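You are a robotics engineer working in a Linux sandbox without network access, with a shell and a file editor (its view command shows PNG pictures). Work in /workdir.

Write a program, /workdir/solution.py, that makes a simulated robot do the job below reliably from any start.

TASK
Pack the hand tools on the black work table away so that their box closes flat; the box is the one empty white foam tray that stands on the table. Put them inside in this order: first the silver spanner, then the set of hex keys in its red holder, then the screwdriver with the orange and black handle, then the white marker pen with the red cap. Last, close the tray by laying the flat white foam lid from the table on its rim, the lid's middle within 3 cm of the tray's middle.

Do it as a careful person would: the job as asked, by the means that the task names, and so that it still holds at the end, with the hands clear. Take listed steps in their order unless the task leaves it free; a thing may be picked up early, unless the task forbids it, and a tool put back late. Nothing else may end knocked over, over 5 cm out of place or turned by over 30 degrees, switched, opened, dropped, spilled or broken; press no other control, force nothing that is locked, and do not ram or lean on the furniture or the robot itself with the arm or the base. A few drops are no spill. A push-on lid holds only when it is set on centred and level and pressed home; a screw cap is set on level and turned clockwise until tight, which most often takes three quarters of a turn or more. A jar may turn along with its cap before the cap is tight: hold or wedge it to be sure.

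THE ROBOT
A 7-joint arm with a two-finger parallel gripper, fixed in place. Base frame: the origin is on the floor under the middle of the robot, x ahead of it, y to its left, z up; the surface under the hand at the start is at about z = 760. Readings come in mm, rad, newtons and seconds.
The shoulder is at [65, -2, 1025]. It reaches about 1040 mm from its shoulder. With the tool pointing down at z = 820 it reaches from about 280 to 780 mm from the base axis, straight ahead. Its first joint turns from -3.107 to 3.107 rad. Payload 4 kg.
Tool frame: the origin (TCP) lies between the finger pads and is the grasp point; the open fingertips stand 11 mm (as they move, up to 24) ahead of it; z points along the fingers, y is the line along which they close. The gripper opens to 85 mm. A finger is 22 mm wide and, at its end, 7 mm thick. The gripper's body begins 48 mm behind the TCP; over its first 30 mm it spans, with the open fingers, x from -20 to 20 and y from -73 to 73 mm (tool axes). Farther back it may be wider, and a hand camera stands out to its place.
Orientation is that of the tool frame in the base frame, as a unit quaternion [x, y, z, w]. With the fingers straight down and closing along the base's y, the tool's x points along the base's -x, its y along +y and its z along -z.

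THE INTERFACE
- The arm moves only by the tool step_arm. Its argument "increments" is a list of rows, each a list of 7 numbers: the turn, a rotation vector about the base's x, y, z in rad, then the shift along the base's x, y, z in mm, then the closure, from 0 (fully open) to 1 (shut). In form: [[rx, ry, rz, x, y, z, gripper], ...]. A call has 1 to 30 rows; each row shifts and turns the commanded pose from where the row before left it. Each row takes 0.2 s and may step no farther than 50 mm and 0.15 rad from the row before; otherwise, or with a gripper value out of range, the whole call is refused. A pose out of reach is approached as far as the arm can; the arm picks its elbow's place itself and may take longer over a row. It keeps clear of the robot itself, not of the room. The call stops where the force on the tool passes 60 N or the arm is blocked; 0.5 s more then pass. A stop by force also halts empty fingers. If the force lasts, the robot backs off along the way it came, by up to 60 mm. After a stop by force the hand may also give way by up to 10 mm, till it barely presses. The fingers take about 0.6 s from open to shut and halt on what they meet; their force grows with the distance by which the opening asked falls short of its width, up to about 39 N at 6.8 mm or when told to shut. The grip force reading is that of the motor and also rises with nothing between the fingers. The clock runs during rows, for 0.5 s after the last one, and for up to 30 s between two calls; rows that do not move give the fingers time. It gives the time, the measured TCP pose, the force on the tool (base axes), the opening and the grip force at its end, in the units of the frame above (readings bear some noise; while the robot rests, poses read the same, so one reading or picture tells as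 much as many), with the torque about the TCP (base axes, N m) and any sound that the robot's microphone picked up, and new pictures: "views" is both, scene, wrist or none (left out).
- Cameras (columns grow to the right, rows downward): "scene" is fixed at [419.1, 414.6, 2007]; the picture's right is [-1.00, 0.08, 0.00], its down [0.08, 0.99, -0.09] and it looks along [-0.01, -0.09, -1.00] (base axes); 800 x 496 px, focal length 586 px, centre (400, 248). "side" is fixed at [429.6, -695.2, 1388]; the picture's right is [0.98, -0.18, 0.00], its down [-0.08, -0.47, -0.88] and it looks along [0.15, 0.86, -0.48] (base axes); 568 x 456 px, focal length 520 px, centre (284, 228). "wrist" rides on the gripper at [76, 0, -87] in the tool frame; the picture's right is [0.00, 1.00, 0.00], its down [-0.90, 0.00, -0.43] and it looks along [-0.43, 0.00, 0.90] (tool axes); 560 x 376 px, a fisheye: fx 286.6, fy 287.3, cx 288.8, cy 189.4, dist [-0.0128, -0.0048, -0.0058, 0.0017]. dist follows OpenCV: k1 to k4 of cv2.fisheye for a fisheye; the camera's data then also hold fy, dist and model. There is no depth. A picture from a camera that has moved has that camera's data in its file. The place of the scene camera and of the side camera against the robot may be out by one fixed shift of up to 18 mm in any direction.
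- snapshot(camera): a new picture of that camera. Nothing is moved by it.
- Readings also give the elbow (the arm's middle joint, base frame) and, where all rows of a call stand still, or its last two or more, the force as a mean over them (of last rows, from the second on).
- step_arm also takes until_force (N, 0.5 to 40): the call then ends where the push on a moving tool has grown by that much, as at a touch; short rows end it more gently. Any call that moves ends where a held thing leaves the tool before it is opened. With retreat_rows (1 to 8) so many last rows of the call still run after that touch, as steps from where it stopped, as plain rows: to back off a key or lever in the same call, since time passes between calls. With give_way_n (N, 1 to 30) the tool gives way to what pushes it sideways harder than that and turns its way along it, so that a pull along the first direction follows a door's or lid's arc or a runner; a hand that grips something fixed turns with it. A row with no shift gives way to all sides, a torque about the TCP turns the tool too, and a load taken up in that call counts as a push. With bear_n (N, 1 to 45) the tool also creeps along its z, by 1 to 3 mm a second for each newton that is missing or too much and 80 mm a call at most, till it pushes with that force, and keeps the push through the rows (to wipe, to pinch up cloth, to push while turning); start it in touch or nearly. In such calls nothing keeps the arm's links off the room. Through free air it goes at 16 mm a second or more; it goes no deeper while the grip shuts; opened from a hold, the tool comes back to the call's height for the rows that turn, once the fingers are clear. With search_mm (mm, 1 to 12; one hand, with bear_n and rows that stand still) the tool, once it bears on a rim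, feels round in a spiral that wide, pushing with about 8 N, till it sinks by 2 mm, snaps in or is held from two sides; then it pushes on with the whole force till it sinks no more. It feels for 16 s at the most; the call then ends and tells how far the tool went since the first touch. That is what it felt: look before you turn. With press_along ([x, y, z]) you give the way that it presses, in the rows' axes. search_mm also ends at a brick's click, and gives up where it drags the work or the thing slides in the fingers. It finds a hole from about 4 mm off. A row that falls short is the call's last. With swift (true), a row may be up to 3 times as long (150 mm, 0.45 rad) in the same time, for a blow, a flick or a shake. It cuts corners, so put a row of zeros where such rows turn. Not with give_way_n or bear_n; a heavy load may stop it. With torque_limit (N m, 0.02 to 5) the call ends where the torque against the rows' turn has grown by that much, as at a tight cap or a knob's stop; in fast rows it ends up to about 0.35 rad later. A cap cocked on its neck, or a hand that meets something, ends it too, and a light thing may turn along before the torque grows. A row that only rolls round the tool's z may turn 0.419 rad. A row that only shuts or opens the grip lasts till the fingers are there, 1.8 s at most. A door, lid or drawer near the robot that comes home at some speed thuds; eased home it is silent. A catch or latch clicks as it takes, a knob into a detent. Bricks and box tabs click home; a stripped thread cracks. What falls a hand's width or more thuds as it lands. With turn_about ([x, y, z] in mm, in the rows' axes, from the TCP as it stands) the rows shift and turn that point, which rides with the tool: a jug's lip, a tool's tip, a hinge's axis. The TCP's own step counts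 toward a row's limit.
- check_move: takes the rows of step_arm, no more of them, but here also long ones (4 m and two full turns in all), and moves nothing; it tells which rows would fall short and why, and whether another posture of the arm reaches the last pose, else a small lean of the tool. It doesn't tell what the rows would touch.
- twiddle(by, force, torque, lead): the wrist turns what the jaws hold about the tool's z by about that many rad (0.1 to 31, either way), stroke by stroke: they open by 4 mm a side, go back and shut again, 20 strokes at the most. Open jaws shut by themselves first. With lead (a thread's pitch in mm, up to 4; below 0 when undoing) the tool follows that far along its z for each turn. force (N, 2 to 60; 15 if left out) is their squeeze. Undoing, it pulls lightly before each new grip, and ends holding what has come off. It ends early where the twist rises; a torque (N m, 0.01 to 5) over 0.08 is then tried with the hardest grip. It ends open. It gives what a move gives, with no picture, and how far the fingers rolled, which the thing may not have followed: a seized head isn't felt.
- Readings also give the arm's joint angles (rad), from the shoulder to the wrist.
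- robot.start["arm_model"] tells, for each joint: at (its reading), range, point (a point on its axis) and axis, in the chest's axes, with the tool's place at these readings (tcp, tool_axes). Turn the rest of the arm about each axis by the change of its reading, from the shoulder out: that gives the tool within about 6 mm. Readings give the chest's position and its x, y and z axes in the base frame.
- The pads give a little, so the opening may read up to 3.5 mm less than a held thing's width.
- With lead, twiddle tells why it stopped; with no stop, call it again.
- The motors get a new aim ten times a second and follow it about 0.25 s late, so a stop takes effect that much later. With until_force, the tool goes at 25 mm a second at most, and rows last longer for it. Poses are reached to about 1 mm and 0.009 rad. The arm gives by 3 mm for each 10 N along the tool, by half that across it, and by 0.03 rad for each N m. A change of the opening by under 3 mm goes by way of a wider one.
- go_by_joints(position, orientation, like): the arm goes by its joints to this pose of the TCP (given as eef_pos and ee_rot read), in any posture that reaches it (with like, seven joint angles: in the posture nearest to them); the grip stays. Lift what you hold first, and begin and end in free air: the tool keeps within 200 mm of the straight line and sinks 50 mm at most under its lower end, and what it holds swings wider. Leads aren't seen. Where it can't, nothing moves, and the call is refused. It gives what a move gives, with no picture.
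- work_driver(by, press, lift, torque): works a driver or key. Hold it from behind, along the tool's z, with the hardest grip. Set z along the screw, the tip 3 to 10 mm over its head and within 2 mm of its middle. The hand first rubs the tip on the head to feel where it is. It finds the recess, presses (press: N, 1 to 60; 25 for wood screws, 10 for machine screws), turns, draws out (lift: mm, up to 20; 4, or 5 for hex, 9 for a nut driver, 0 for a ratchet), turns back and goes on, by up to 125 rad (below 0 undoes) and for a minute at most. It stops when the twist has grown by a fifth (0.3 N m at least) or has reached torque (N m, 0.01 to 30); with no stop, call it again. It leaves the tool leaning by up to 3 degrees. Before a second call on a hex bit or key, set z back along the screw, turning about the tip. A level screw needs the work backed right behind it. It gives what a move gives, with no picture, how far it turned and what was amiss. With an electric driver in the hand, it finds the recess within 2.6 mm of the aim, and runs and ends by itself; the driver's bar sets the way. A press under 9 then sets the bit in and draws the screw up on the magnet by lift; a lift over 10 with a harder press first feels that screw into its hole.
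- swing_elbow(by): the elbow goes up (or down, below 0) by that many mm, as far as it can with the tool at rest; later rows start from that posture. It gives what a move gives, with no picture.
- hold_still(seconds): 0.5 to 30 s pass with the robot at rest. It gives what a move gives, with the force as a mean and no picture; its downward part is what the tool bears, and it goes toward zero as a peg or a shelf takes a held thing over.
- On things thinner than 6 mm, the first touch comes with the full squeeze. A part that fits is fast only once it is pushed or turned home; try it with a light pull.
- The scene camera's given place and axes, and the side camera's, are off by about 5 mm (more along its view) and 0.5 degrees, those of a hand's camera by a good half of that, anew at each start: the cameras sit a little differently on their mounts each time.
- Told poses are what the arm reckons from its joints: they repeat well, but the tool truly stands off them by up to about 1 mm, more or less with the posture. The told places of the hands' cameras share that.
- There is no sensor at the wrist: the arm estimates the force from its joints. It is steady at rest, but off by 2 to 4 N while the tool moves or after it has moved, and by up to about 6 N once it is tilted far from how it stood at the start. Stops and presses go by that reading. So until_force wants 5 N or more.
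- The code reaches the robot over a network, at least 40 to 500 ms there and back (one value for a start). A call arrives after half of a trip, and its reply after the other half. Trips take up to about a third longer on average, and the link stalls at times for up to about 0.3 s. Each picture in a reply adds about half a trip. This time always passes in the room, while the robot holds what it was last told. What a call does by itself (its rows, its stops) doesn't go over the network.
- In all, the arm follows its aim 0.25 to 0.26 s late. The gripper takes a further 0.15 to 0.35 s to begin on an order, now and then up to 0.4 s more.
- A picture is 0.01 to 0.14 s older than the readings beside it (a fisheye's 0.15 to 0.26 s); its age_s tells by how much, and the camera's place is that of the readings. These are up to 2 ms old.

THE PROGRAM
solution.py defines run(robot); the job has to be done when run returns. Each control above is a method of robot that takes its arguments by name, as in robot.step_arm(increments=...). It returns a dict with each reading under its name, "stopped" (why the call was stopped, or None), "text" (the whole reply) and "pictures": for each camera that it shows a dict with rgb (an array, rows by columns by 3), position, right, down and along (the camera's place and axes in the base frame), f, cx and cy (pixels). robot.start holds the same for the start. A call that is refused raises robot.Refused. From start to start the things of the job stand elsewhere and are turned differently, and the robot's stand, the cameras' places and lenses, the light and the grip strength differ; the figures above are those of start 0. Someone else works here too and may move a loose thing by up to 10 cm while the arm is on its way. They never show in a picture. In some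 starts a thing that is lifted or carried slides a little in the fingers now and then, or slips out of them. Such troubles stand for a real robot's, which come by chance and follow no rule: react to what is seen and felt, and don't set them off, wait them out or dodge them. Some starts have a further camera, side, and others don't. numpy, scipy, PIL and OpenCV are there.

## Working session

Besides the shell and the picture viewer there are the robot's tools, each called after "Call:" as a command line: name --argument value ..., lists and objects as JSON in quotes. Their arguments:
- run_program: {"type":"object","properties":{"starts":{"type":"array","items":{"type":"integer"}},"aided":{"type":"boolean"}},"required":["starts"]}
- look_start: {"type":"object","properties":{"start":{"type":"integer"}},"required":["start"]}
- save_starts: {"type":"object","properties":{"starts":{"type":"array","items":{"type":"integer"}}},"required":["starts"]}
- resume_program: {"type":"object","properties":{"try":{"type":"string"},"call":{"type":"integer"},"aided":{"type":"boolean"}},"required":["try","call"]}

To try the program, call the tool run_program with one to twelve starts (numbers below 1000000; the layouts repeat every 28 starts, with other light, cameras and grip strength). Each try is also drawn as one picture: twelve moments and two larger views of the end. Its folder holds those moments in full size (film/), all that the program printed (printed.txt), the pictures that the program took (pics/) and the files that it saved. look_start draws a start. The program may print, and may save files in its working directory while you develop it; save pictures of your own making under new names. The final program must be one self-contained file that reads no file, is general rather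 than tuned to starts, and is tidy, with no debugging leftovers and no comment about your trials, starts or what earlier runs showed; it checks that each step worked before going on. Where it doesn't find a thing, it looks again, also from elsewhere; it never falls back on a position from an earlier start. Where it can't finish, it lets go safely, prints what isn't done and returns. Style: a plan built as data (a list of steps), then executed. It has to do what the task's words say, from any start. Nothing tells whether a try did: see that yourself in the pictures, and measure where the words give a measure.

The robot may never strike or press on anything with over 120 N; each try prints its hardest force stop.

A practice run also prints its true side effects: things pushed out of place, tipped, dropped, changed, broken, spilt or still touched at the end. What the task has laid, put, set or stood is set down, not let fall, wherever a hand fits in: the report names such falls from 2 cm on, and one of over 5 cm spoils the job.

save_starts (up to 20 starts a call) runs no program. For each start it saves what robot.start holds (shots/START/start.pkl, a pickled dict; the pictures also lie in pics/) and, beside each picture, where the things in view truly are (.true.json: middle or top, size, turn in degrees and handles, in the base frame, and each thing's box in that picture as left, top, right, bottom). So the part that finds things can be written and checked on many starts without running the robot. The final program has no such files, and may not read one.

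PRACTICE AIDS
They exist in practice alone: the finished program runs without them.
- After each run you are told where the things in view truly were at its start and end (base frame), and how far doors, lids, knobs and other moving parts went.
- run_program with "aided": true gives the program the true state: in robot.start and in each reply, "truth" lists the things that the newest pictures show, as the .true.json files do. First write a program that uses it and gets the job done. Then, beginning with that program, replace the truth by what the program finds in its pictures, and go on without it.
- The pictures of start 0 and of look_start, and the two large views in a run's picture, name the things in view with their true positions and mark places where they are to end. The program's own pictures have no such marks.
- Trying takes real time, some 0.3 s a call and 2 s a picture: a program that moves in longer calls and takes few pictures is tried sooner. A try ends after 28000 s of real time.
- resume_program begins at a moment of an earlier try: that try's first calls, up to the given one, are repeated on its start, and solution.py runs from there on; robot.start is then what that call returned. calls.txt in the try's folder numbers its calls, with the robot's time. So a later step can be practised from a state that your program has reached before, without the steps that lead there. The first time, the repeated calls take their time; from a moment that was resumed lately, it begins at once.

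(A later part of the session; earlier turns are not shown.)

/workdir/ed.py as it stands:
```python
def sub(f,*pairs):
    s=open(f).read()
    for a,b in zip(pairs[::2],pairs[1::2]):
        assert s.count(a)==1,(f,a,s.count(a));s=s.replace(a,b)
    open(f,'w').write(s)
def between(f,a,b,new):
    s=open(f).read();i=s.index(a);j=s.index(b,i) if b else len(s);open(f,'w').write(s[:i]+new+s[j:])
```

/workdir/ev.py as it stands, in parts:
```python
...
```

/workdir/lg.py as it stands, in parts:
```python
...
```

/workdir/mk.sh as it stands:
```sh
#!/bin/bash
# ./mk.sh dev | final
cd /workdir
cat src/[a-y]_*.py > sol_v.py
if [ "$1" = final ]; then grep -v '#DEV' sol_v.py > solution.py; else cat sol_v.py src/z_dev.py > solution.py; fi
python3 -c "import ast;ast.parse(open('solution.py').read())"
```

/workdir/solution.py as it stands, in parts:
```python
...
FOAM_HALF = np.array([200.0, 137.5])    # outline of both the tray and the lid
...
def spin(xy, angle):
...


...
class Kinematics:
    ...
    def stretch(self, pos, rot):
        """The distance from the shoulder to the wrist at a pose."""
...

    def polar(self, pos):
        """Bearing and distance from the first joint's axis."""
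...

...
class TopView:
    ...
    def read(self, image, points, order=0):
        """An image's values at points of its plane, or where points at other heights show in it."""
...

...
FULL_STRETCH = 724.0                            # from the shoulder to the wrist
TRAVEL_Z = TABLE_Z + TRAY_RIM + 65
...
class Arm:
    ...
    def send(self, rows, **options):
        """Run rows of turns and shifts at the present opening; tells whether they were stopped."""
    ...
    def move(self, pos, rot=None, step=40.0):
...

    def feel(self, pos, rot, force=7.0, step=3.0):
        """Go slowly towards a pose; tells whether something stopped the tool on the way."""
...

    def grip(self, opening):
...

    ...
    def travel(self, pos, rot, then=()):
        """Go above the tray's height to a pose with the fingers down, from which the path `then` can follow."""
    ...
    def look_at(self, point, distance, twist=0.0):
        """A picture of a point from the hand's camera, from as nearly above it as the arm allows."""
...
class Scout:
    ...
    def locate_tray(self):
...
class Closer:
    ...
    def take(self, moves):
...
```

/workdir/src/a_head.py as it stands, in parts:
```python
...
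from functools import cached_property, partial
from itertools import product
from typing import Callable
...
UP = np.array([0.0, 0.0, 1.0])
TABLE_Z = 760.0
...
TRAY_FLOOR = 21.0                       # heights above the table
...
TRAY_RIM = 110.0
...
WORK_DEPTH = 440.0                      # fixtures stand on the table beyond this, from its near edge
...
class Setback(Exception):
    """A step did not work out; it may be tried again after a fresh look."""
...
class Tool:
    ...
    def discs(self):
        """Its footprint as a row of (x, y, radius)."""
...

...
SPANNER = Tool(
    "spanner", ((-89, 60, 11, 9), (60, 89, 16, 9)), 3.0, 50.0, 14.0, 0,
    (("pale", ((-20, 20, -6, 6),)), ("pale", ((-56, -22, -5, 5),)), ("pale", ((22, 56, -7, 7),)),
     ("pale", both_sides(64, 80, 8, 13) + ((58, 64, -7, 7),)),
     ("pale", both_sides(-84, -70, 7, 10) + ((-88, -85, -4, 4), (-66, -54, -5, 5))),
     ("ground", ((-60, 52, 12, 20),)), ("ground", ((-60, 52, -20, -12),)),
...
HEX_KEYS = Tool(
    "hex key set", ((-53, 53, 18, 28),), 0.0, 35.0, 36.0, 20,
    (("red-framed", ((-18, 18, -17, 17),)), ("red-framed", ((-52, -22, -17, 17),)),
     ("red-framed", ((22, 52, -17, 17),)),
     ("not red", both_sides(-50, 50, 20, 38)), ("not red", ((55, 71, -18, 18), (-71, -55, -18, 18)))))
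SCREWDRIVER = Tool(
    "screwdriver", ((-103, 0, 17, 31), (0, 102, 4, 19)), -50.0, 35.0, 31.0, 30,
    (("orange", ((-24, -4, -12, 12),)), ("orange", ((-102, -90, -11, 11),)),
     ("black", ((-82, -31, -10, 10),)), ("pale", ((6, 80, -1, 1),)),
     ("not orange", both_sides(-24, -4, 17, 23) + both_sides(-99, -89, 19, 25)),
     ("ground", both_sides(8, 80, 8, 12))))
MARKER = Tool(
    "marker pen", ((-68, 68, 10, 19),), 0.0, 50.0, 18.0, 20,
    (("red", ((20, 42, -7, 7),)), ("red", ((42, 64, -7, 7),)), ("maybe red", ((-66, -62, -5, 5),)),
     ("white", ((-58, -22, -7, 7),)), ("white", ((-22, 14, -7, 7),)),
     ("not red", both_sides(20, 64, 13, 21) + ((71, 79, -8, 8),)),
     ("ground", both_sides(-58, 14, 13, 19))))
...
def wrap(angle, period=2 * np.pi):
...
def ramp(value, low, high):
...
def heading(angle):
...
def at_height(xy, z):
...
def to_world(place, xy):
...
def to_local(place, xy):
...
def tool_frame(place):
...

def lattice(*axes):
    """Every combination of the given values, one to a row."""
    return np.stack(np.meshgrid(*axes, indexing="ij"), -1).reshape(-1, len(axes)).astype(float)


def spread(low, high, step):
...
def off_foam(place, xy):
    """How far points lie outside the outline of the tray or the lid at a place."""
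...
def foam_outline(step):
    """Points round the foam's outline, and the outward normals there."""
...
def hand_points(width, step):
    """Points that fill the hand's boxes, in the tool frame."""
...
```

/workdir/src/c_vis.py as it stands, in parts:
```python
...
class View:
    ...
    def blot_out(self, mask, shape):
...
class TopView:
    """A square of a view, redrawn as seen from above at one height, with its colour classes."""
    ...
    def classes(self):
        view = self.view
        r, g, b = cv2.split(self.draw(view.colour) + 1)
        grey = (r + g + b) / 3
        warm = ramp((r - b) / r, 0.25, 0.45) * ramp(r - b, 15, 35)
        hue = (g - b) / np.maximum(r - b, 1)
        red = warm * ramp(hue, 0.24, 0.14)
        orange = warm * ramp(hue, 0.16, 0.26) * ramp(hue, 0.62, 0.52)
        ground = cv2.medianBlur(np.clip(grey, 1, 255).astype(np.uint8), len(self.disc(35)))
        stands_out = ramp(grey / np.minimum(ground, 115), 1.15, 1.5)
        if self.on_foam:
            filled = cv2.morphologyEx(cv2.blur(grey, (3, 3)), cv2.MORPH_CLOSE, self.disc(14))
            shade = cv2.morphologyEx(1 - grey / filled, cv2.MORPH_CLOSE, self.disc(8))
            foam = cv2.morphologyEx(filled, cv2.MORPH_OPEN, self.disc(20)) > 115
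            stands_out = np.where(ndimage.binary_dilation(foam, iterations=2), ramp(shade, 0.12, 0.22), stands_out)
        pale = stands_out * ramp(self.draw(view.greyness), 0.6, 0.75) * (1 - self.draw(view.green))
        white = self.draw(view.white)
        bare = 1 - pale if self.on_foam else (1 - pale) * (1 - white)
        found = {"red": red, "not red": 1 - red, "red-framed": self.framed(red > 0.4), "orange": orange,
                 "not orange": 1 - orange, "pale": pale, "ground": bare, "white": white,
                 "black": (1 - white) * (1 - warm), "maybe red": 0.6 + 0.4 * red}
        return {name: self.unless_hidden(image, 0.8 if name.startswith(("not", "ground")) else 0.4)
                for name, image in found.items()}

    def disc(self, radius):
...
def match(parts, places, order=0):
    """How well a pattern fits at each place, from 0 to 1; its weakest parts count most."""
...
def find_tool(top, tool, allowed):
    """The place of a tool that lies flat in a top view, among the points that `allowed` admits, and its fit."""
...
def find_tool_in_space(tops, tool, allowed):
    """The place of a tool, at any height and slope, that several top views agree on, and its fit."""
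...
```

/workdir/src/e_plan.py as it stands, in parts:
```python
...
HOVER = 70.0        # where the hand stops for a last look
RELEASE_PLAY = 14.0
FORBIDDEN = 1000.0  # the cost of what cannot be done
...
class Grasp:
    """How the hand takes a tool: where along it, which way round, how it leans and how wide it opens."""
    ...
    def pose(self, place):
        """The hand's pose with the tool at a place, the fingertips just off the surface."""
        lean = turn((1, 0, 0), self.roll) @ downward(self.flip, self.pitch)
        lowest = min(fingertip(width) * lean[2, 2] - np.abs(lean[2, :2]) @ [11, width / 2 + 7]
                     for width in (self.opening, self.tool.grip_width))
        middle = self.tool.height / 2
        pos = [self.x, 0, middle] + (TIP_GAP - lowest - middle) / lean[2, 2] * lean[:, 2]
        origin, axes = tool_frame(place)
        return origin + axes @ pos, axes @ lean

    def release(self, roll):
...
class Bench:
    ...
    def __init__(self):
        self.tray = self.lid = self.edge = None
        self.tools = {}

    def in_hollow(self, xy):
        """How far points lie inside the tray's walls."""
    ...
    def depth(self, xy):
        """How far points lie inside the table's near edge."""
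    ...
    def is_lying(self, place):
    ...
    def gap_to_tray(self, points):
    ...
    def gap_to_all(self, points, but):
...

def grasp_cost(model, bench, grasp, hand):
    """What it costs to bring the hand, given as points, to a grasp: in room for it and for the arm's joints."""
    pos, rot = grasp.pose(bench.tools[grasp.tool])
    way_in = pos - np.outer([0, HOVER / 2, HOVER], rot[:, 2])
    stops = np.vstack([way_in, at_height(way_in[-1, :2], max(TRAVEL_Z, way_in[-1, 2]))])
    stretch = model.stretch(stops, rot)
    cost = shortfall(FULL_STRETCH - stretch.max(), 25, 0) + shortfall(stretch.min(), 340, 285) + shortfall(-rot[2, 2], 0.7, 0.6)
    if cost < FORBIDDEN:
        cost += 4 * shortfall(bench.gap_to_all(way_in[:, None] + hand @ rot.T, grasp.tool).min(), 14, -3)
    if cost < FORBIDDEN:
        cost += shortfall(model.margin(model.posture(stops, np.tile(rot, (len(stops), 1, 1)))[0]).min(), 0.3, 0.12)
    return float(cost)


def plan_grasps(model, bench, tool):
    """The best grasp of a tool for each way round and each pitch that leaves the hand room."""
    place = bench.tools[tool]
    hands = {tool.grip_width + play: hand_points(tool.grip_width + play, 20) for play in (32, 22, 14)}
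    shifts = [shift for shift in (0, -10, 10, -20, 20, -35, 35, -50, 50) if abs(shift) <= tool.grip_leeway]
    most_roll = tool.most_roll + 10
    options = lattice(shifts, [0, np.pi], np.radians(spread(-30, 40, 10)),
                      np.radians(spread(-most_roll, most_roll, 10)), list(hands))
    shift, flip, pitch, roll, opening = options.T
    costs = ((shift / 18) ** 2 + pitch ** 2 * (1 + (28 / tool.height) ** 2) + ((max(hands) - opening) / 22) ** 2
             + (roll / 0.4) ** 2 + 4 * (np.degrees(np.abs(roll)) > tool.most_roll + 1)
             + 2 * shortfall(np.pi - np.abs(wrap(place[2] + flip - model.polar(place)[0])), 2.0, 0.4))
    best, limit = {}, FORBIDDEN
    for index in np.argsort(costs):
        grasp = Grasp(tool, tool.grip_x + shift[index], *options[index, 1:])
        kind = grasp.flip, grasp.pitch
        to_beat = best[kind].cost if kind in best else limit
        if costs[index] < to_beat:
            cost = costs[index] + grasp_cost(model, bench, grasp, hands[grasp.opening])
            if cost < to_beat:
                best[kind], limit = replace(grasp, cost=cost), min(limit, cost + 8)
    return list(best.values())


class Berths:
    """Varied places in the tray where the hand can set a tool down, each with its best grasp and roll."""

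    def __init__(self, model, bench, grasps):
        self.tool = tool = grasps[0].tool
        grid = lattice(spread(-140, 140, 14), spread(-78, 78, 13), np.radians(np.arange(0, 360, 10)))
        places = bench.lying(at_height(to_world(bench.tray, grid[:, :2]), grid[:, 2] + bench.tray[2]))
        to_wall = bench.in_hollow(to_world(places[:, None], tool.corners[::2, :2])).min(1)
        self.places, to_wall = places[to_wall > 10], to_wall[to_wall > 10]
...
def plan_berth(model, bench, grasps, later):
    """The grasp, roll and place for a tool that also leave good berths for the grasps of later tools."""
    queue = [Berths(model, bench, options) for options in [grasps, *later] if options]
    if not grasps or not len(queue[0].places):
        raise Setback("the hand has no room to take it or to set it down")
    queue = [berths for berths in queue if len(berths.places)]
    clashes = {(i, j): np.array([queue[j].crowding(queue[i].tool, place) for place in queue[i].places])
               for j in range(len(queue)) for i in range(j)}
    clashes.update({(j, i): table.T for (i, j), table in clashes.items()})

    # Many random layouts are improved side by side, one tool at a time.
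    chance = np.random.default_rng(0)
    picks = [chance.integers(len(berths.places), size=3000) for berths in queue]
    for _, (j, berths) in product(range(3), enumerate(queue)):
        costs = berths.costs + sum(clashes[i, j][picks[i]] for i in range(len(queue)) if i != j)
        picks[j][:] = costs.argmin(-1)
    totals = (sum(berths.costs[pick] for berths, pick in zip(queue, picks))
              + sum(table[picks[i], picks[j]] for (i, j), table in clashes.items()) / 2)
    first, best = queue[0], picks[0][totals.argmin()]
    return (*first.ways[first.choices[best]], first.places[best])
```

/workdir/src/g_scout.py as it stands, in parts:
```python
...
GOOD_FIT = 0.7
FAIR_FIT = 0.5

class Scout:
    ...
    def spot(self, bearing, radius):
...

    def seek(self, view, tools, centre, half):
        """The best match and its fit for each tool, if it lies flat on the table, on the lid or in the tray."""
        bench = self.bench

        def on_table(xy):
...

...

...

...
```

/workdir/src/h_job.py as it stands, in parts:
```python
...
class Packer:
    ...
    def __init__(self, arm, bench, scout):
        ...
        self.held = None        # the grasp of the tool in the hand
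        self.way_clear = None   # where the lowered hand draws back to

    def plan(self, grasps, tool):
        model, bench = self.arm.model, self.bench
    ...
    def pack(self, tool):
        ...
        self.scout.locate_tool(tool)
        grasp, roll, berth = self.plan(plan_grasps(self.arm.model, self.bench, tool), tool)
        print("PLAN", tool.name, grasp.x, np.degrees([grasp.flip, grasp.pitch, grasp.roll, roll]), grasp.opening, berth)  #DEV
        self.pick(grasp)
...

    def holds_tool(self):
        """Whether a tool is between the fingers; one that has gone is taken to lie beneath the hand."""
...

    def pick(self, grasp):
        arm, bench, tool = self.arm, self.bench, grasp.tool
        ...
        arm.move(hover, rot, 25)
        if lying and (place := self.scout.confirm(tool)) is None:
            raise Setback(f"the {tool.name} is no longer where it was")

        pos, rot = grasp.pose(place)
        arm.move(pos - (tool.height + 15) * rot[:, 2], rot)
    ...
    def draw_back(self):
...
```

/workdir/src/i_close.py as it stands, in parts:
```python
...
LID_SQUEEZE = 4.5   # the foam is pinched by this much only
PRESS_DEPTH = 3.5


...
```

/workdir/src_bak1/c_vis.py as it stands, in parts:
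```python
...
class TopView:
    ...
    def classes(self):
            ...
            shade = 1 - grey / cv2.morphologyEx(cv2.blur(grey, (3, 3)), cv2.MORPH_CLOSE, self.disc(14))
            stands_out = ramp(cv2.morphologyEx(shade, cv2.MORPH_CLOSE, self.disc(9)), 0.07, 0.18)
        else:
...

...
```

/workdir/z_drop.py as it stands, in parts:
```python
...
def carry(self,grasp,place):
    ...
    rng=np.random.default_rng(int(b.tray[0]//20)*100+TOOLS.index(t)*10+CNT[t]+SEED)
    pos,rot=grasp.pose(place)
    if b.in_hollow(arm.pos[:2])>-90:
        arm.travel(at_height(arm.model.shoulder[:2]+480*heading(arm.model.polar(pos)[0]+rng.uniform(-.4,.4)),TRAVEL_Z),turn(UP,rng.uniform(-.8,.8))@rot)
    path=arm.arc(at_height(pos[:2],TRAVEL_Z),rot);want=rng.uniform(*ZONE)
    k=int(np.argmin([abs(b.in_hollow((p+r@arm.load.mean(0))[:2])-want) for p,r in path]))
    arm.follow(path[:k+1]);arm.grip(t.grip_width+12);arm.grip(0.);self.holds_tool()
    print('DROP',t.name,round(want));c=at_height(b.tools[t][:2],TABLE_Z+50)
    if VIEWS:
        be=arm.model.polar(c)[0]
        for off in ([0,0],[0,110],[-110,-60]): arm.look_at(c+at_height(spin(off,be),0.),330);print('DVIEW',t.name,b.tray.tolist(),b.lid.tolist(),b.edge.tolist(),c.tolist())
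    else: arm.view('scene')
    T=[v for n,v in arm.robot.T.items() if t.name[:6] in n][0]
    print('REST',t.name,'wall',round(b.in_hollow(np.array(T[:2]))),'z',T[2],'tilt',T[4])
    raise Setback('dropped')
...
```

```bash
cd /workdir && python3 - <<'E'
from ed import *
sub('src/c_vis.py','ramp(shade, 0.12, 0.22)','ramp(shade, 0.11, 0.2)','self.disc(8)','self.disc(9)')
sub('src/a_head.py','''def lattice(''','''def tool_corners(tool, place):
    origin, axes = tool_frame(place)
    return origin + tool.corners @ axes.T


def lattice(''')
sub('src/e_plan.py','''        self.tools = {}
''','''        self.tools = {}
        self.lifted = set()     # the tools that have left the table
''')
between('src/e_plan.py','def grasp_cost','    way_in =','''def reach_cost(model, bench, pos, rot, hand, tool):
    """What it costs to bring the hand, given as points, to a pose at a tool: in room for it and for the joints."""
''')
sub('src/e_plan.py','hand @ rot.T, grasp.tool)','hand @ rot.T, tool)','grasp_cost(model, bench, grasp, hands[grasp.opening])','reach_cost(model, bench, *grasp.pose(place), hands[grasp.opening], tool)',
'''    most_roll = tool.most_roll + 10
''','','spread(-most_roll, most_roll, 10)), list(hands))','spread(-tool.most_roll, tool.most_roll, 10)), list(hands))',
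'''             + (roll / 0.4) ** 2 + 4 * (np.degrees(np.abs(roll)) > tool.most_roll + 1)
             + 2 *''','''             + (roll / 0.4) ** 2 + 2 *''',
'''class Berths:''','''def plan_rake(model, bench, tool):
    """A stroke of the shut fingertips that draws a tool out to where it can be taken: its first pose and its shift."""
    place = bench.tools[tool]
    angles = np.radians(np.arange(0, 360, 15))
    shifts = at_height(RAKE_STROKE * heading(place[2] + angles), 0.0)
    spine = at_height(to_world(place, tool.discs[:, :2]), bench.lying(place)[3] + 5)
    drawn = spine + np.multiply.outer([0.4, 1.0], shifts)[:, :, None]
    room = np.minimum(bench.gap_to_tray(drawn), 75).mean(2) + np.minimum(bench.gap_to_all(drawn, tool), 35).min(2)
    best = np.argmax(room.sum(0) - FORBIDDEN * (bench.depth(place[:2] + shifts[:, :2]) < 50))

    # The tips go behind the tool where there is room for them, and else on top of it.
    hand, tips = hand_points(0.0, 20), replace(tool, grip_width=0.0)
    behind = -np.round(np.sin(angles[best])) * (tool.grip_width / 2 + 14)
    options = lattice([1, 0.6, 0.3, 0], np.radians([0, 90, 180, 270]), np.radians(spread(-20, 40, 10)),
                      np.radians(spread(-30, 30, 15)))
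    strokes = []
    for share, flip, pitch, roll in options:
        aim = np.append(to_world(place, [0, share * behind]), place[2:])
        pos, rot = Grasp(tips, tool.grip_x, flip, pitch, roll, 0.0).pose(aim)
        cost = 5 * (1 - share) + pitch ** 2 + roll ** 2 + reach_cost(model, bench, pos, rot, hand, tool)
        if cost < FORBIDDEN and model.stretch(pos + shifts[best], rot) < FULL_STRETCH:
            strokes.append((cost, pos, rot, shifts[best]))
    if not strokes:
        raise Setback("the hand has no room to get at it")
    return min(strokes, key=lambda stroke: stroke[0])[1:]


class Berths:''','RELEASE_PLAY = 14.0','RAKE_STROKE = 55.0\nRELEASE_PLAY = 14.0',
'''    if not grasps or not len(queue[0].places):
        raise Setback("the hand has no room to take it or to set it down")''','''    if not len(queue[0].places):
        raise Setback("the hand has no room to set it down")''')
between('src/g_scout.py','    def seek(',None,'''    def seek(self, view, centre, half, last=None):
        """The best match and its fit for each tool up to the last, if it lies flat on the table or on foam.

        The plainest tools are sought first and blotted out, lest a part of one be taken for another.
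        """
        bench = self.bench

        def on_table(xy):
            return ((np.abs(bench.depth(xy) - WORK_DEPTH / 2) < WORK_DEPTH / 2 + 30)
                    & (np.minimum(off_foam(bench.tray, xy), off_foam(bench.lid, xy)) > 0))

        def on_foam(xy):
            return (bench.in_hollow(xy) > 0) | (off_foam(bench.lid, xy) < 0)

        found, step = {}, 1.5 if half < 300 else 2.5
        for tool in (HEX_KEYS, SCREWDRIVER, MARKER, SPANNER):
            surfaces = [(TABLE_Z, on_table)] + [(TABLE_Z + TRAY_FLOOR, on_foam)] * (tool in bench.lifted)
            place, fit = max((find_tool(TopView(view, centre, half, z + tool.height / 2, step, z > TABLE_Z), tool, allowed)
                              for z, allowed in surfaces), key=lambda match: match[1])
            print("  see", tool.name, place, round(fit, 2)) if fit > .45 else 0  #DEV
            found[tool] = (bench.lying(place) if fit else None), fit
            if tool is last:
                break
            if fit > GOOD_FIT:
                view.blot_out(view.clear, tool_corners(tool, found[tool][0]))
        return found

    def note_tools(self, view, centre, half, least=GOOD_FIT):
        """Note the tools that show clearly; tells which they are."""
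        seen = {tool: place for tool, (place, fit) in self.seek(view, centre, half).items()
                if fit > GOOD_FIT or fit > least and self.bench.in_hollow(place[:2]) > 0}
        self.bench.tools.update(seen)
        return seen

    def is_near(self, tool, guess):
        """Take a close look at a spot, but stay high over far ones, where tall things may stand."""
        if self.bench.in_hollow(guess[:2]) > 0:
            return self.is_in_tray(tool)
        point = at_height(guess[:2], TABLE_Z)
        view = self.arm.look_at(point, 290 if self.arm.model.polar(point)[1] < 660 else 430)
        return tool in self.note_tools(view, point, 260)

    def is_in_tray(self, tool):
        bench = self.bench
        for twist in (0.0, 0.7):
            view = self.arm.look_at(at_height(bench.tray[:2], TABLE_Z + TRAY_FLOOR), 340, twist)
            if tool in self.note_tools(view, bench.tray, 250, PASSABLE_FIT):
                return bench.in_hollow(bench.tools[tool][:2]) > 0
        return False

    def is_by_wall(self, tool, spot):
        """Look from three points above the tray's wall for a tool that may lean on it or lie on top of it."""
        bench = self.bench
        points, normals = foam_outline(10)
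        wall = at_height(to_world(bench.tray, points - 35 * normals), TABLE_Z + TRAY_RIM / 2)
        nearest = np.linalg.norm(wall[:, :2] - spot[:2], axis=1).argmin()
        views = [self.arm.look_at(point, 330) for point in wall.take(nearest + np.array([-11, 0, 11]), 0, mode="wrap")]
        flat = [place for place, fit in (self.seek(view, spot, 280, tool)[tool] for view in views) if fit > GOOD_FIT]
        agreed = [second for first, second in combinations(flat, 2) if np.linalg.norm(first[:2] - second[:2]) < 8]
        if not agreed:
            tops = [TopView(view, spot, 280, wall[0, 2], 1.5, on_foam=True) for view in views]
            place, fit = find_tool_in_space(tops, tool, lambda points: bench.gap_to_tray(points) > 1)
            print("  in space", place, fit)  #DEV
            if fit < PASSABLE_FIT:
                return False
            agreed = [place if place[3] > bench.lying(place)[3] + 14 else bench.lying(place)]
        bench.tools[tool] = agreed[0]
        return True

    def locate_tool(self, tool):
        bench = self.bench
        last_seen = bench.tools.pop(tool, None)
        if last_seen is not None:
            by_tray = tool in bench.lifted and off_foam(bench.tray, last_seen[:2]) < 90
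            if by_tray and self.is_by_wall(tool, last_seen) or self.is_near(tool, last_seen):
                return
        for view, centre in self.views(520):
            guess, fit = self.seek(view, centre, 400 if view.on_hand else 750, tool)[tool]
            if fit > FAIR_FIT and self.is_near(tool, guess):
                return
        corners = to_world(bench.tray, lattice([-150, 150], [-90, 90]))
        if not (self.is_near(tool, bench.lid) or any(self.is_by_wall(tool, corner) for corner in corners)):
            raise Setback(f"the {tool.name} is not to be seen")

    def confirm(self, tool):
        """Tells whether the hand sees a tool from close by, and refines its place; it has to be where it was."""
        expected = self.bench.tools[tool]
        place, fit = self.seek(self.arm.view("wrist"), expected, 170, tool)[tool]
        if fit < FAIR_FIT:
            return False
        along, aside = to_local(expected, place[:2])
        askew = wrap(place[2] - expected[2], np.pi)
        if abs(along) > 25 or abs(aside) > 17 or abs(askew) > 0.22:
            raise Setback(f"the {tool.name} is no longer where it was")
        self.bench.tools[tool] = np.array([*place[:2], expected[2] + askew, *expected[3:]])
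        return True


''')
sub('src/g_scout.py','FAIR_FIT = 0.5','PASSABLE_FIT = 0.6\nFAIR_FIT = 0.5')
sub('src/a_head.py','import product','import combinations, product')
sub('src/h_job.py','''        if lying and (place := self.scout.confirm(tool)) is None:
            raise Setback(f"the {tool.name} is no longer where it was")

''','''        if lying and not self.scout.confirm(tool):
            raise Setback(f"the {tool.name} is no longer where it was")

        place = bench.tools[tool]
''','''        origin, axes = tool_frame(place)
        self.held, arm.load = grasp, (origin + tool.corners @ axes.T - pos) @ rot
''','''        self.held, self.misses, arm.load = grasp, 0, (tool_corners(tool, place) - pos) @ rot
        bench.lifted.add(tool)
''','''        grasp, roll, berth = self.plan(plan_grasps(self.arm.model, self.bench, tool), tool)
''','''        grasps = plan_grasps(self.arm.model, self.bench, tool)
        self.misses += 1
        if not grasps or self.misses > 3:
            self.rake(tool)
            raise Setback(f"the {tool.name} had to be drawn clear")
        grasp, roll, berth = self.plan(grasps, tool)
''','''        self.way_clear = None   # where the lowered hand draws back to
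''','''        self.way_clear = None   # where the lowered hand draws back to
        self.misses = 0
''','''        place = bench.tools[tool]
        lying = bench.is_lying(place)
        pos, rot = grasp.pose(place)
        hover = pos - HOVER * rot[:, 2]
        arm.opening = grasp.opening
        arm.travel(at_height(hover[:2], max(TRAVEL_Z, hover[2])), rot, [(hover, rot), (pos, rot)])
        arm.move(hover, rot, 25)
''','''        lying = bench.is_lying(bench.tools[tool])
        self.hover(*grasp.pose(bench.tools[tool]), grasp.opening)
''','''    def pick(self''','''    def hover(self, pos, rot, opening):
        arm, hover = self.arm, pos - HOVER * rot[:, 2]
        arm.opening = opening
        arm.travel(at_height(hover[:2], max(TRAVEL_Z, hover[2])), rot, [(hover, rot), (pos, rot)])
        arm.move(hover, rot, 25)

    def rake(self, tool):
        """Draw a tool that cannot be taken where it lies out into the open, with the shut fingertips."""
        arm = self.arm
        self.misses = 0
        pos, rot, shift = plan_rake(arm.model, self.bench, tool)
        print("RAKE", pos, rot[:, 2], shift)  #DEV
        self.hover(pos, rot, 0.0)
        arm.move(pos - (tool.height + 15) * rot[:, 2])
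        arm.feel(pos + rot[:, 2], rot, force=6.0, step=2.0)
        if arm.pos[2] < pos[2] + tool.height + 10:
            arm.feel(arm.pos + shift - UP * (arm.pos[2] > pos[2] + 2), rot, force=15.0, step=5.0)
            self.bench.tools[tool][:2] += shift[:2]
        self.way_clear = arm.pos - HOVER / 2 * rot[:, 2]
        self.draw_back()

    def pick(self''')
E
./mk.sh; (echo "NDROP=1;ZONE=(-70,60);VIEWS=0;SEED=0"; cat z_drop.py) >> solution.py
```

```text
(no output)
```

Call:
run_program --starts '[6,12,14,19]' --aided true

```text
start 6: the program ran to its end; ended at 392 s after 236 calls; force stops 0; side effects: hex key set tipped; picture: runs/016_start6/film.png
truly, at the start (base frame, mm): spanner middle [89.0, 638.0, 764.0], turned -103.0 degrees; tray near top [548.0, 576.0, 781.0], turned -47.0 degrees; hex key set middle [223.0, 553.0, 774.0], turned 167.0 degrees; cross screwdriver middle [417.0, 300.0, 775.0], turned 47.0 degrees; marker pen middle [286.0, 303.0, 769.0], turned -170.0 degrees; foam lid middle [682.0, 60.0, 773.0], turned -45.0 degrees; rim of the white tray top [548.0, 576.0, 870.0], turned -46.0 degrees; white tray middle [548.0, 576.0, 815.0], turned -47.0 degrees
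truly, at the end (base frame, mm): spanner middle [478.0, 646.0, 785.0], turned -143.0 degrees; tray near top [550.0, 577.0, 781.0], turned -46.0 degrees; hex key set middle [554.0, 618.0, 795.0], turned 52.0 degrees; cross screwdriver middle [557.0, 546.0, 789.0], turned 154.0 degrees; marker pen middle [644.0, 568.0, 791.0], turned 146.0 degrees; foam lid middle [682.0, 60.0, 773.0], turned -45.0 degrees; rim of the white tray top [550.0, 577.0, 870.0], turned -45.0 degrees; white tray middle [550.0, 577.0, 815.0], turned -46.0 degrees; memory stick middle [461.0, 872.0, 764.0], turned -25.0 degrees
truly, parts that move: emergency stop slides from 0 (shut) to 8 (open) mm: 0 at the start, 0 to 0 on the way, 0 at the end; right feed button slides from 0 (shut) to 4 (open) mm: -0 at the start, -0 to -0 on the way, -0 at the end; left feed button slides from 0 (shut) to 4 (open) mm: -0 at the start, -0 to -0 on the way, -0 at the end; spray bottle trigger turns from 0 (shut) to 20 (open) degrees: -0 at the start, -0 to -0 on the way, -0 at the end; feed direction switch turns from 0 (shut) to 60 (open) degrees: 0 at the start, 0 to 0 on the way, 0 at the end; load button slides from 0 (shut) to 4 (open) mm: -0 at the start, -0 to -0 on the way, -0 at the end

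start 12: the program ran to its end; ended at 320 s after 206 calls; force stops 0; side effects: screwdriver was dropped, not set down; hex key set was dropped, not set down; hex key set was let fall 9 cm into its place; cross screwdriver was let fall 7 cm into its place; picture: runs/016_start12/film.png
truly, at the start (base frame, mm): spanner middle [185.0, 437.0, 764.0], turned -11.0 degrees; tray near top [530.0, 573.0, 781.0], turned -45.0 degrees; hex key set middle [272.0, 306.0, 774.0], turned -116.0 degrees; cross screwdriver middle [452.0, 287.0, 775.0], turned 76.0 degrees; marker pen middle [512.0, 36.0, 769.0], turned 123.0 degrees; foam lid middle [694.0, 127.0, 773.0], turned -45.0 degrees; rim of the white tray top [530.0, 573.0, 870.0], turned -44.0 degrees
truly, at the end (base frame, mm): spanner middle [550.0, 574.0, 785.0], turned 175.0 degrees; tray near top [529.0, 575.0, 781.0], turned -45.0 degrees; hex key set middle [588.0, 502.0, 795.0], turned 27.0 degrees; cross screwdriver middle [582.0, 464.0, 838.0], turned 21.0 degrees; marker pen middle [494.0, 642.0, 790.0], turned -15.0 degrees; foam lid middle [694.0, 127.0, 773.0], turned -45.0 degrees; rim of the white tray top [529.0, 575.0, 870.0], turned -44.0 degrees; white tray middle [529.0, 575.0, 815.0], turned -45.0 degrees; memory stick middle [461.0, 872.0, 764.0], turned -25.0 degrees; wiping cloth middle [300.0, 849.0, 761.0], its own corners [[171.0, 853.0, 761.0], [293.0, 723.0, 761.0], [423.0, 844.0, 761.0], [302.0, 973.0, 761.0]], 100% lying open; sponge middle [180.0, 746.0, 776.0]
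truly, parts that move: spray bottle trigger turns from 0 (shut) to 20 (open) degrees: -0 at the start, -0 to -0 on the way, -0 at the end; emergency stop slides from 0 (shut) to 8 (open) mm: 0 at the start, 0 to 0 on the way, 0 at the end; right feed button slides from 0 (shut) to 4 (open) mm: -0 at the start, -0 to -0 on the way, -0 at the end; left feed button slides from 0 (shut) to 4 (open) mm: -0 at the start, -0 to -0 on the way, -0 at the end; feed direction switch turns from 0 (shut) to 60 (open) degrees: 0 at the start, 0 to 0 on the way, 0 at the end

start 14: the program ran to its end; ended at 508 s after 336 calls; force stops 0; side effects: hex key set tipped; spanner tipped; marker was dropped, not set down; marker pen was let fall 12 cm into its place; picture: runs/016_start14/film.png
truly, at the start (base frame, mm): spanner middle [-9.0, 671.0, 764.0], turned 106.0 degrees; tray near top [518.0, 608.0, 781.0], turned 44.0 degrees; hex key set middle [108.0, 513.0, 774.0], turned -127.0 degrees; cross screwdriver middle [271.0, 260.0, 775.0], turned -99.0 degrees; marker pen middle [508.0, 276.0, 769.0], turned -143.0 degrees; foam lid middle [578.0, -8.0, 773.0], turned -45.0 degrees; rim of the white tray top [518.0, 608.0, 870.0], turned 45.0 degrees; white tray middle [518.0, 608.0, 815.0], turned 44.0 degrees
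truly, at the end (base frame, mm): spanner middle [469.0, 598.0, 785.0], turned 62.0 degrees; tray near top [519.0, 611.0, 781.0], turned 43.0 degrees; hex key set middle [576.0, 648.0, 795.0], turned -147.0 degrees; cross screwdriver middle [368.0, 454.0, 768.0], turned -48.0 degrees; marker pen middle [520.0, 501.0, 791.0], turned -137.0 degrees; foam lid middle [578.0, -8.0, 773.0], turned -45.0 degrees; rim of the white tray top [519.0, 611.0, 870.0], turned 44.0 degrees; white tray middle [519.0, 611.0, 815.0], turned 43.0 degrees
truly, parts that move: emergency stop slides from 0 (shut) to 8 (open) mm: 0 at the start, 0 to 0 on the way, 0 at the end; spray bottle trigger turns from 0 (shut) to 20 (open) degrees: -0 at the start, -0 to -0 on the way, -0 at the end; right feed button slides from 0 (shut) to 4 (open) mm: -0 at the start, -0 to -0 on the way, -0 at the end; left feed button slides from 0 (shut) to 4 (open) mm: -0 at the start, -0 to -0 on the way, -0 at the end; feed direction switch turns from 0 (shut) to 60 (open) degrees: 0 at the start, 0 to 0 on the way, 0 at the end; dark guide wheel turns from 0 (shut) to 360 (open) degrees: 0 at the start, 0 to 0 on the way, 0 at the end

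start 19: the program ran to its end; ended at 299 s after 176 calls; force stops 0; side effects: marker was dropped, not set down; spanner was dropped, not set down; spanner was let fall 13 cm into its place; cross screwdriver was let fall 4 cm into its place; marker pen was let fall 13 cm into its place; picture: runs/016_start19/film.png
truly, at the start (base frame, mm): spanner middle [40.0, 542.0, 764.0], turned -11.0 degrees; tray near top [622.0, 573.0, 781.0], turned 95.0 degrees; hex key set middle [201.0, 519.0, 774.0], turned -144.0 degrees; cross screwdriver middle [372.0, 263.0, 775.0], turned -103.0 degrees; marker pen middle [463.0, 94.0, 769.0], turned 138.0 degrees; foam lid middle [752.0, -31.0, 773.0], turned -45.0 degrees; rim of the white tray top [622.0, 573.0, 870.0], turned 96.0 degrees
truly, at the end (base frame, mm): spanner middle [544.0, 534.0, 785.0], turned -86.0 degrees; tray near top [622.0, 573.0, 781.0], turned 95.0 degrees; hex key set middle [618.0, 641.0, 795.0], turned -104.0 degrees; cross screwdriver middle [615.0, 534.0, 795.0], turned 132.0 degrees; marker pen middle [618.0, 437.0, 789.0], turned -174.0 degrees; foam lid middle [752.0, -31.0, 773.0], turned -45.0 degrees; rim of the white tray top [622.0, 573.0, 870.0], turned 96.0 degrees; white tray middle [622.0, 573.0, 815.0], turned 95.0 degrees
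truly, parts that move: spray bottle trigger turns from 0 (shut) to 20 (open) degrees: -0 at the start, -0 to -0 on the way, -0 at the end; emergency stop slides from 0 (shut) to 8 (open) mm: 0 at the start, 0 to 0 on the way, 0 at the end; right feed button slides from 0 (shut) to 4 (open) mm: -0 at the start, -0 to -0 on the way, -0 at the end; left feed button slides from 0 (shut) to 4 (open) mm: -0 at the start, -0 to -0 on the way, -0 at the end; feed direction switch turns from 0 (shut) to 60 (open) degrees: 0 at the start, 0 to 0 on the way, 0 at the end
```

```bash
cd /workdir && python3 ev.py '016_*'
```

```text
016_start12 [spa -73 z 764.0 tilt 1] rake 57:spanner had be drawn clear; OK [hex 49 z 795.0 tilt 0] OK [scr 49 z 840.0 tilt 33] 160:hand has no room get at it; [mar -36 z 879.0 tilt 1] OK
016_start14 [spa 43 z 793.0 tilt 90] rake 55:spanner had be drawn clear; OK [hex -213 z 775.0 tilt 179] OK 153:move cut short (stopped in row 12: held thing left tool; com; 175:move cut short (stopped in row 9: held thing left tool; comm; rake 192:screwdriver had be drawn clear; rake 209:screwdriver had be drawn clear; rake 226:screwdriver had be drawn clear; rake 243:screwdriver had be drawn clear; rake 260:screwdriver had be drawn clear; rake 277:screwdriver had be drawn clear; [mar 21 z 791.0 tilt 90] 310:marker pen no longer where was; 325:marker pen no longer where was; 336:hand has no room get at it;
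016_start19 [spa 17 z 785.0 tilt 1] 49:hand has no room get at it; [hex 52 z 795.0 tilt 0] OK [scr 44 z 834.0 tilt 101] OK [mar 29 z 789.0 tilt 54] 176:hand has no room get at it;
016_start6 34:move cut short (stopped in row 3: held thing left tool; comm; [spa 77 z 785.0 tilt 1] OK [hex 54 z 795.0 tilt 180] OK [scr -62 z 770.0 tilt 137] OK [mar -68 z 769.0 tilt 0] OK
```

```bash
cd /workdir && python3 lg.py 016_start12 "REST hex" 60 | grep -E "TRUE hex|PLAN|uf|DONE|in space" | cut -c1-110; python3 lg.py 016_start14 "^   193 " 50 | grep -E "TRUE cr|RAKE|uf|in space|see scr" | cut -c1-130 | head -14; python3 lg.py 016_start14 "REST mar" 60 | grep -E "TRUE mar|PLAN|see mar" | head -9; python3 vw.py 016_start14:197,310 016_start19:47,174 016_start12:158 016_start14:45
```

```text
PLAN hex key set -20.0 [180. 20. -10. 20.] 58.0 [588.49 497.11 3.58 781. 0. ]
117 step 15 uf 181 [537 500 809] F [-1 0 2] w 58.5 0
TRUE hex key set [536 490 798 94 9]
TRUE hex key set [542 480 828 94 9]
TRUE hex key set [543 480 922 94 9]
TRUE hex key set [588 501 922 25 21]
125 step 24 uf 196 [596 508 815] F [0 0 -2] w 36.0 30
TRUE hex key set [588 500 802 25 21]
TRUE hex key set [588 502 795 27 0]
DONE hex key set
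PLAN screwdriver -50.0 [ 0. 0. 0. 30.] 63.0 [544.25 651.15 5.67 781. 0. ]
141 step 16 uf 219 [437 233 784] F [0 1 2] w 63.2 0
see screwdriver [372.26 456.04 5.61] 0.7
see screwdriver [370.54 456.02 5.59] 0.72
see screwdriver [369.79 458.27 5.59] 0.69
RAKE [326.58 484.82 786.23] [ 0.45 0.27 -0.85] [-35.35 -42.13 0. ]
206 step 24 uf 308 [314 478 809] F [-2 -1 0] w 0.0 34 stopped in row 12: the force on the tool changed by as much as was ask
TRUE cross screwd [369 455 768 -45 157]
207 step 12 uf 311 [279 435 808] F [-1 0 -2] w 0.0 34
see screwdriver [371.91 455.64 5.6 ] 0.67
see screwdriver [368.63 453.42 5.51] 0.73
see screwdriver [369.28 459.02 5.59] 0.65
in space [369.56 454.96 5.54 762.38 -0.03] 0.80684394
RAKE [326.95 485.7 786.23] [ 0.46 0.25 -0.85] [-37.21 -40.5 0. ]
223 step 24 uf 338 [314 479 809] F [-1 -1 -1] w 0.0 21 stopped in row 12: the force on the tool changed by as much as was ask
224 step 12 uf 341 [277 437 808] F [0 -1 0] w 0.0 21
see marker pen [504.2 511.25 4.33] 0.78
see marker pen [450.96 450.33 0.52] 0.84
see marker pen [452.09 448.08 0.58] 0.84
PLAN marker pen -50.0 [ 0. 30. 20. -20.] 50.0 [562.08 562.03 6.87 781. 0. ]
see marker pen [457.79 479.17 0.1 ] 0.67
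see marker pen [511.42 506.76 4.08] 0.82
see marker pen [504.92 511.07 4.3 ] 0.79
see marker pen [450.14 456.97 0.39] 0.81
PLAN marker pen -10.0 [180. 0. 20. 20.] 32.0 [502.41 523.19 4.25 781. 0. ]
```

View /workdir/v/a.png

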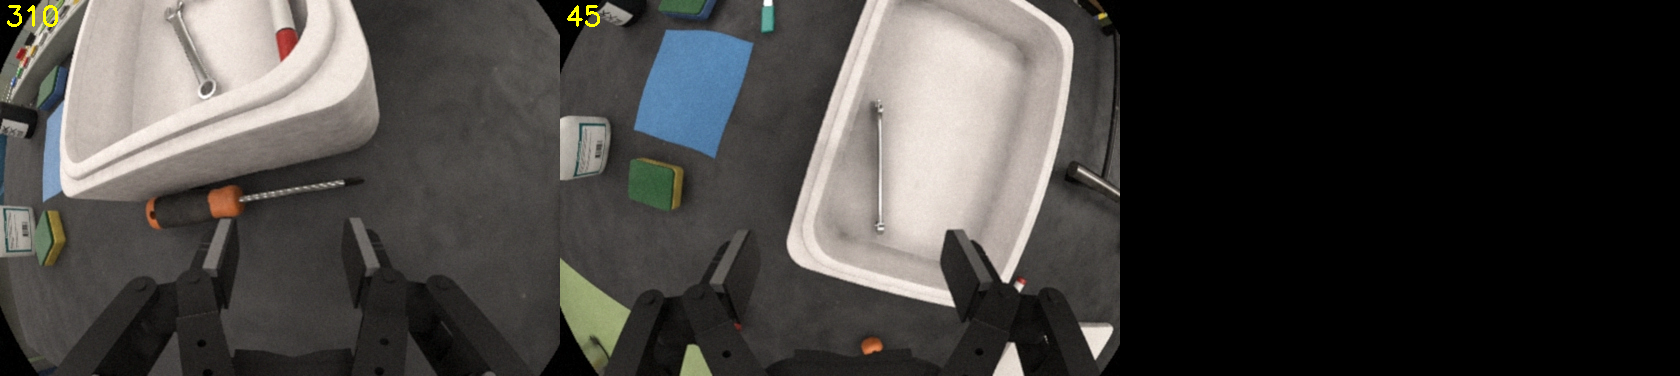

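```bash
cd /workdir && grep -E "TRUE hex|DROP|DONE" runs/016_start12/log.txt | sed 's/ *TRUE hex key set//' | tr '\n' ' ' | tr -d ,; echo; grep -E "TRUE hex|DROP|DONE" runs/016_start19/log.txt | sed 's/ *TRUE hex key set//' | tr '\n' ' '| tr -d ,; echo;  grep -E "TRUE cro|DROP scr|DONE scr|PLAN scr|in space" runs/016_start19/log.txt | sed 's/ *TRUE cross screwd//' | tr '\n' ' '| tr -d , | tr -s ' ';echo;  grep -E "in space" runs/016_start12/log.txt
```

```text
 [272 306 774 -116 0] DROP spanner -41 DONE spanner  [270 307 774 -117 0]  [266 302 809 -117 0]  [267 301 924 -117 0]  [535 468 924 -132 16]  [540 490 795 94 0] DROP hex key set 31  [536 490 798 94 9]  [542 480 828 94 9]  [543 480 922 94 9]  [588 501 922 25 21]  [588 500 802 25 21]  [588 502 795 27 0] DONE hex key set DROP screwdriver -9 DROP marker pen -46 DONE marker pen 
 [201 519 774 -144 0] DROP spanner 13  [202 517 774 -145 0]  [188 507 805 -144 0]  [188 507 923 -144 0]  [556 662 923 -154 17]  [573 627 795 -76 0] DROP hex key set 27  [579 605 821 -75 0]  [579 605 924 -75 0]  [619 641 925 -105 20]  [618 641 803 -105 20]  [618 641 795 -104 0] DONE hex key set DROP screwdriver -13 DONE screwdriver DROP marker pen 6 
 [372 263 775 -103 0] PLAN screwdriver -50.0 [180. 10. 0. 30.] 63.0 [682.06 535.44 4.79 781. 0. ] [373 263 775 -106 1] [369 257 809 -106 1] [369 257 925 -106 1] [534 404 924 -96 16] [578 462 834 -118 101] DROP screwdriver -13 PLAN screwdriver -70.0 [180. 20. -10. -20.] 63.0 [630.23 531.2 2.18 781. 0. ] [577 448 867 -119 101] [577 448 959 -119 101] [623 522 958 131 91] [623 521 838 131 91] [616 534 795 131 101] DONE screwdriver 
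  in space [590.64 366.2    2.57 873.13  -0.03] 0.93613183
```

```bash
cd /workdir && for a in "016_start6 spa" "016_start6 hex" "016_start14 spa" "015_start9 hex" "015_start19 hex" "015_start19 spa"; do set -- $a; echo -n "$a: "; grep -E "TRUE $2|DROP $2|DONE $2" runs/$1/log.txt | sed 's/ *TRUE [a-z ]*//' | tr '\n' ' '| tr -d , | cut -c1-700; echo; done
```

```text
016_start6 spa: [89 638 764 -103 1] [89 632 798 -102 1] [88 629 764 -103 1] [87 623 798 -102 1] [87 623 913 -102 1] [444 586 910 -125 14] [484 603 785 -109 1] DROP spanner -1 [482 595 819 -109 1] [482 596 913 -109 1] [473 654 914 -148 20] [470 653 788 -147 18] [470 653 785 -146 1] DONE spanner [477 644 785 -143 1] [478 646 785 -143 1] 

016_start6 hex: [223 553 774 167 0] [211 555 805 167 0] [211 555 918 167 0] [455 581 916 -118 1] [547 642 795 22 180] DROP hex key set 39 [548 643 797 21 174] [538 630 817 21 166] [538 630 910 21 166] [551 615 911 51 174] [551 616 796 52 177] [551 616 798 52 177] [552 616 795 52 180] DONE hex key set [553 618 795 52 180] 

016_start14 spa: [-9 671 764 106 1] [-9 665 798 106 1] [-10 667 911 107 3] [375 627 910 62 14] [422 599 793 63 90] DROP spanner -9 [465 587 785 60 179] [462 580 817 60 179] [462 580 913 60 179] [468 596 912 63 170] [468 596 789 63 170] [468 596 785 63 179] DONE spanner [469 598 785 62 179] 

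015_start9 hex: [257 503 774 -140 0] [255 503 774 -140 0] [246 496 808 -140 0] [246 496 924 -140 0] [370 612 923 -103 1] [442 625 799 6 90] DROP hex key set 23 [442 625 803 6 71] [449 613 832 6 71] [448 613 924 6 71] [444 386 921 -143 102] [430 330 919 -177 110] [455 454 919 -164 110] [258 339 778 -42 90] DROP hex key set -27 [256 338 778 -42 90] [267 328 810 -42 90] [267 328 927 -43 90] [467 668 927 -175 80] [467 667 802 -175 80] [467 669 799 -176 90] DONE hex key set 

015_start19 hex: [201 519 774 -144 0] [183 505 800 -144 0] [205 472 774 -151 0] [194 465 807 -151 0] [208 465 774 -136 0] [210 463 774 -136 0] [197 452 804 -136 0] [197 451 924 -136 0] [576 492 923 -178 9] [578 469 795 -178 0] DROP hex key set 27 [579 465 798 -178 9] [572 471 827 -178 10] [572 471 917 -179 11] [462 288 918 -129 11] [545 384 916 -110 11] [636 308 775 -134 180] DROP hex key set -20 [624 295 804 -135 180] [625 294 924 -135 180] [628 677 916 -167 159] [628 678 803 -167 160] [628 678 795 -165 180] DONE hex key set 

015_start19 spa: [40 542 764 -11 1] [41 545 764 -11 1] [47 544 799 -11 1] [46 543 912 -11 1] [562 549 911 -157 9] [587 547 785 -139 1] DROP spanner 13 [586 549 785 -140 1] [586 549 785 -138 1] [584 552 785 -136 1] [588 548 785 -135 1] [586 551 785 -135 1] [582 556 785 -132 1] [576 562 785 -127 1] [574 566 785 -125 1] [564 572 785 -114 1] [560 575 785 -111 1] [550 580 785 -103 1] [548 580 785 -103 1] 
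```

```bash
cd /workdir && python3 - <<'E'
from ed import *
between('src/e_plan.py','    # The tips go behind','class Berths','''    # The tips hover just over the tool, as far behind its middle as there is room for them.
    hand, tips = hand_points(0.0, 20), replace(tool, blocks=((0, 0, 0, 0),), grip_width=0.0)
    back = -np.round(np.sin(angles[best])) * heading(place[2] + np.pi / 2)
    behind = tool.grip_width / 2 + 14
    strokes = []
    for short, flip, pitch, roll in lattice(spread(0, behind + 15, 6), np.radians([0, 90, 180, 270]),
                                            np.radians(spread(-20, 40, 10)), np.radians(spread(-30, 30, 15))):
        aim = place + [*(behind - short) * back, 0, tool.height + 5, 0]
        pos, rot = Grasp(tips, tool.grip_x, flip, pitch, roll, 0.0).pose(aim)
        cost = 0.2 * short + pitch ** 2 + roll ** 2
        if cost < min(strokes, default=[FORBIDDEN])[0] and model.stretch(pos + shifts[best], rot) < FULL_STRETCH:
            creep = at_height(min(short, 10 if bench.in_hollow(place[:2]) > 0 else 28) * back, 0.0)
            strokes.append((cost + reach_cost(model, bench, pos, rot, hand, tool), len(strokes), pos, rot, creep))
    if min(strokes, default=[FORBIDDEN])[0] >= FORBIDDEN:
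        raise Setback("the hand has no room to get at it")
    return *min(strokes)[2:], shifts[best]


''')
sub('src/e_plan.py','to where it can be taken: its first pose and its shift."""','to where it can be taken.\n\n    It is given as the first pose, the shift that takes the tips behind the tool and the shift that draws it.\n    """')
between('src/h_job.py','        pos, rot, shift = plan_rake','    def pick(','''        pos, rot, creep, shift = plan_rake(arm.model, self.bench, tool)
        print("RAKE", pos, rot[:, 2], creep, shift)  #DEV
        self.hover(pos, rot, 0.0)
        if not arm.feel(pos, rot, step=5.0):
            arm.feel(pos + creep, rot)
        bottom = at_height(arm.pos[:2], pos[2] - tool.height - 4)
        if arm.feel(bottom, rot, force=6.0, step=2.0):
            arm.send([[0, 0, 0, 0, 0, max(bottom[2] - arm.pos[2], -PRESS_DEPTH)]])
        arm.feel(at_height((arm.pos + shift)[:2], max(bottom[2], arm.pos[2] - 2)), rot, force=20.0, step=5.0)
        self.bench.tools[tool][:2] += shift[:2] / 2
        self.way_clear = arm.pos - HOVER / 2 * rot[:, 2]
        self.draw_back()
        self.scout.locate_tray()

''')
sub('src/i_close.py','PRESS_DEPTH = 3.5\n','')
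sub('src/e_plan.py','RAKE_STROKE = 55.0','RAKE_STROKE = 55.0\nPRESS_DEPTH = 3.5   # beyond the first touch, to slide a thing along')
s=open('z_drop.py').read()
s=s.replace("    print('DROP',","    print('DROP',").replace("    pos,rot=grasp.pose(place)\n    if b.in","""    pos,rot=grasp.pose(place)
    if ALONG:   # drop it parallel to the wall, just outside or inside, moving towards the wall
        P,N=foam_outline(10);W=to_world(b.tray,P);N=spin(N,b.tray[2]);inside=ALONG==2
        ok=(np.abs(P)<FOAM_HALF-100).any(1)&((arm.model.polar(W)[1]>760) if inside else (arm.model.polar(W)[1]<720))
        i=rng.choice(np.flatnonzero(ok));n=N[i];yaw=np.arctan2(n[1],n[0])+np.pi/2;be=arm.model.polar(W[i])[0]
        yaw=be+wrap(yaw-be,np.pi)-grasp.flip;d=-1 if inside else 1;w=W[i]-36*n*inside
        g=grasp.release(.5*np.sign(heading(yaw-np.pi/2)@n)*d)
        p,r=g.pose(b.lying(at_height(w+d*n*75,yaw)));p[2]+=4
        arm.travel(at_height(p[:2],TRAVEL_Z),r,[(p,r)]);arm.feel(p,r,step=5.);arm.move(p-at_height(d*n*(60-t.grip_width/2),0.),step=10);arm.grip(t.grip_width+6)
        arm.move(arm.pos-at_height(d*n*6,0.),step=10);arm.move(arm.pos-60*r[:,2]);arm.grip(0.);self.holds_tool();arm.view('scene')
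        T=[v for n,v in arm.robot.T.items() if t.name[:6] in n][0]
        print('REST',t.name,'wall',round(b.in_hollow(np.array(T[:2]))),'z',T[2],'tilt',T[4]);raise Setback('dropped')
    if b.in""")
open('z_drop.py','w').write(s)
E
./mk.sh; (echo "NDROP=1;ZONE=(-70,60);VIEWS=0;SEED=0;ALONG=1"; cat z_drop.py) >> solution.py
```

```text
(no output)
```

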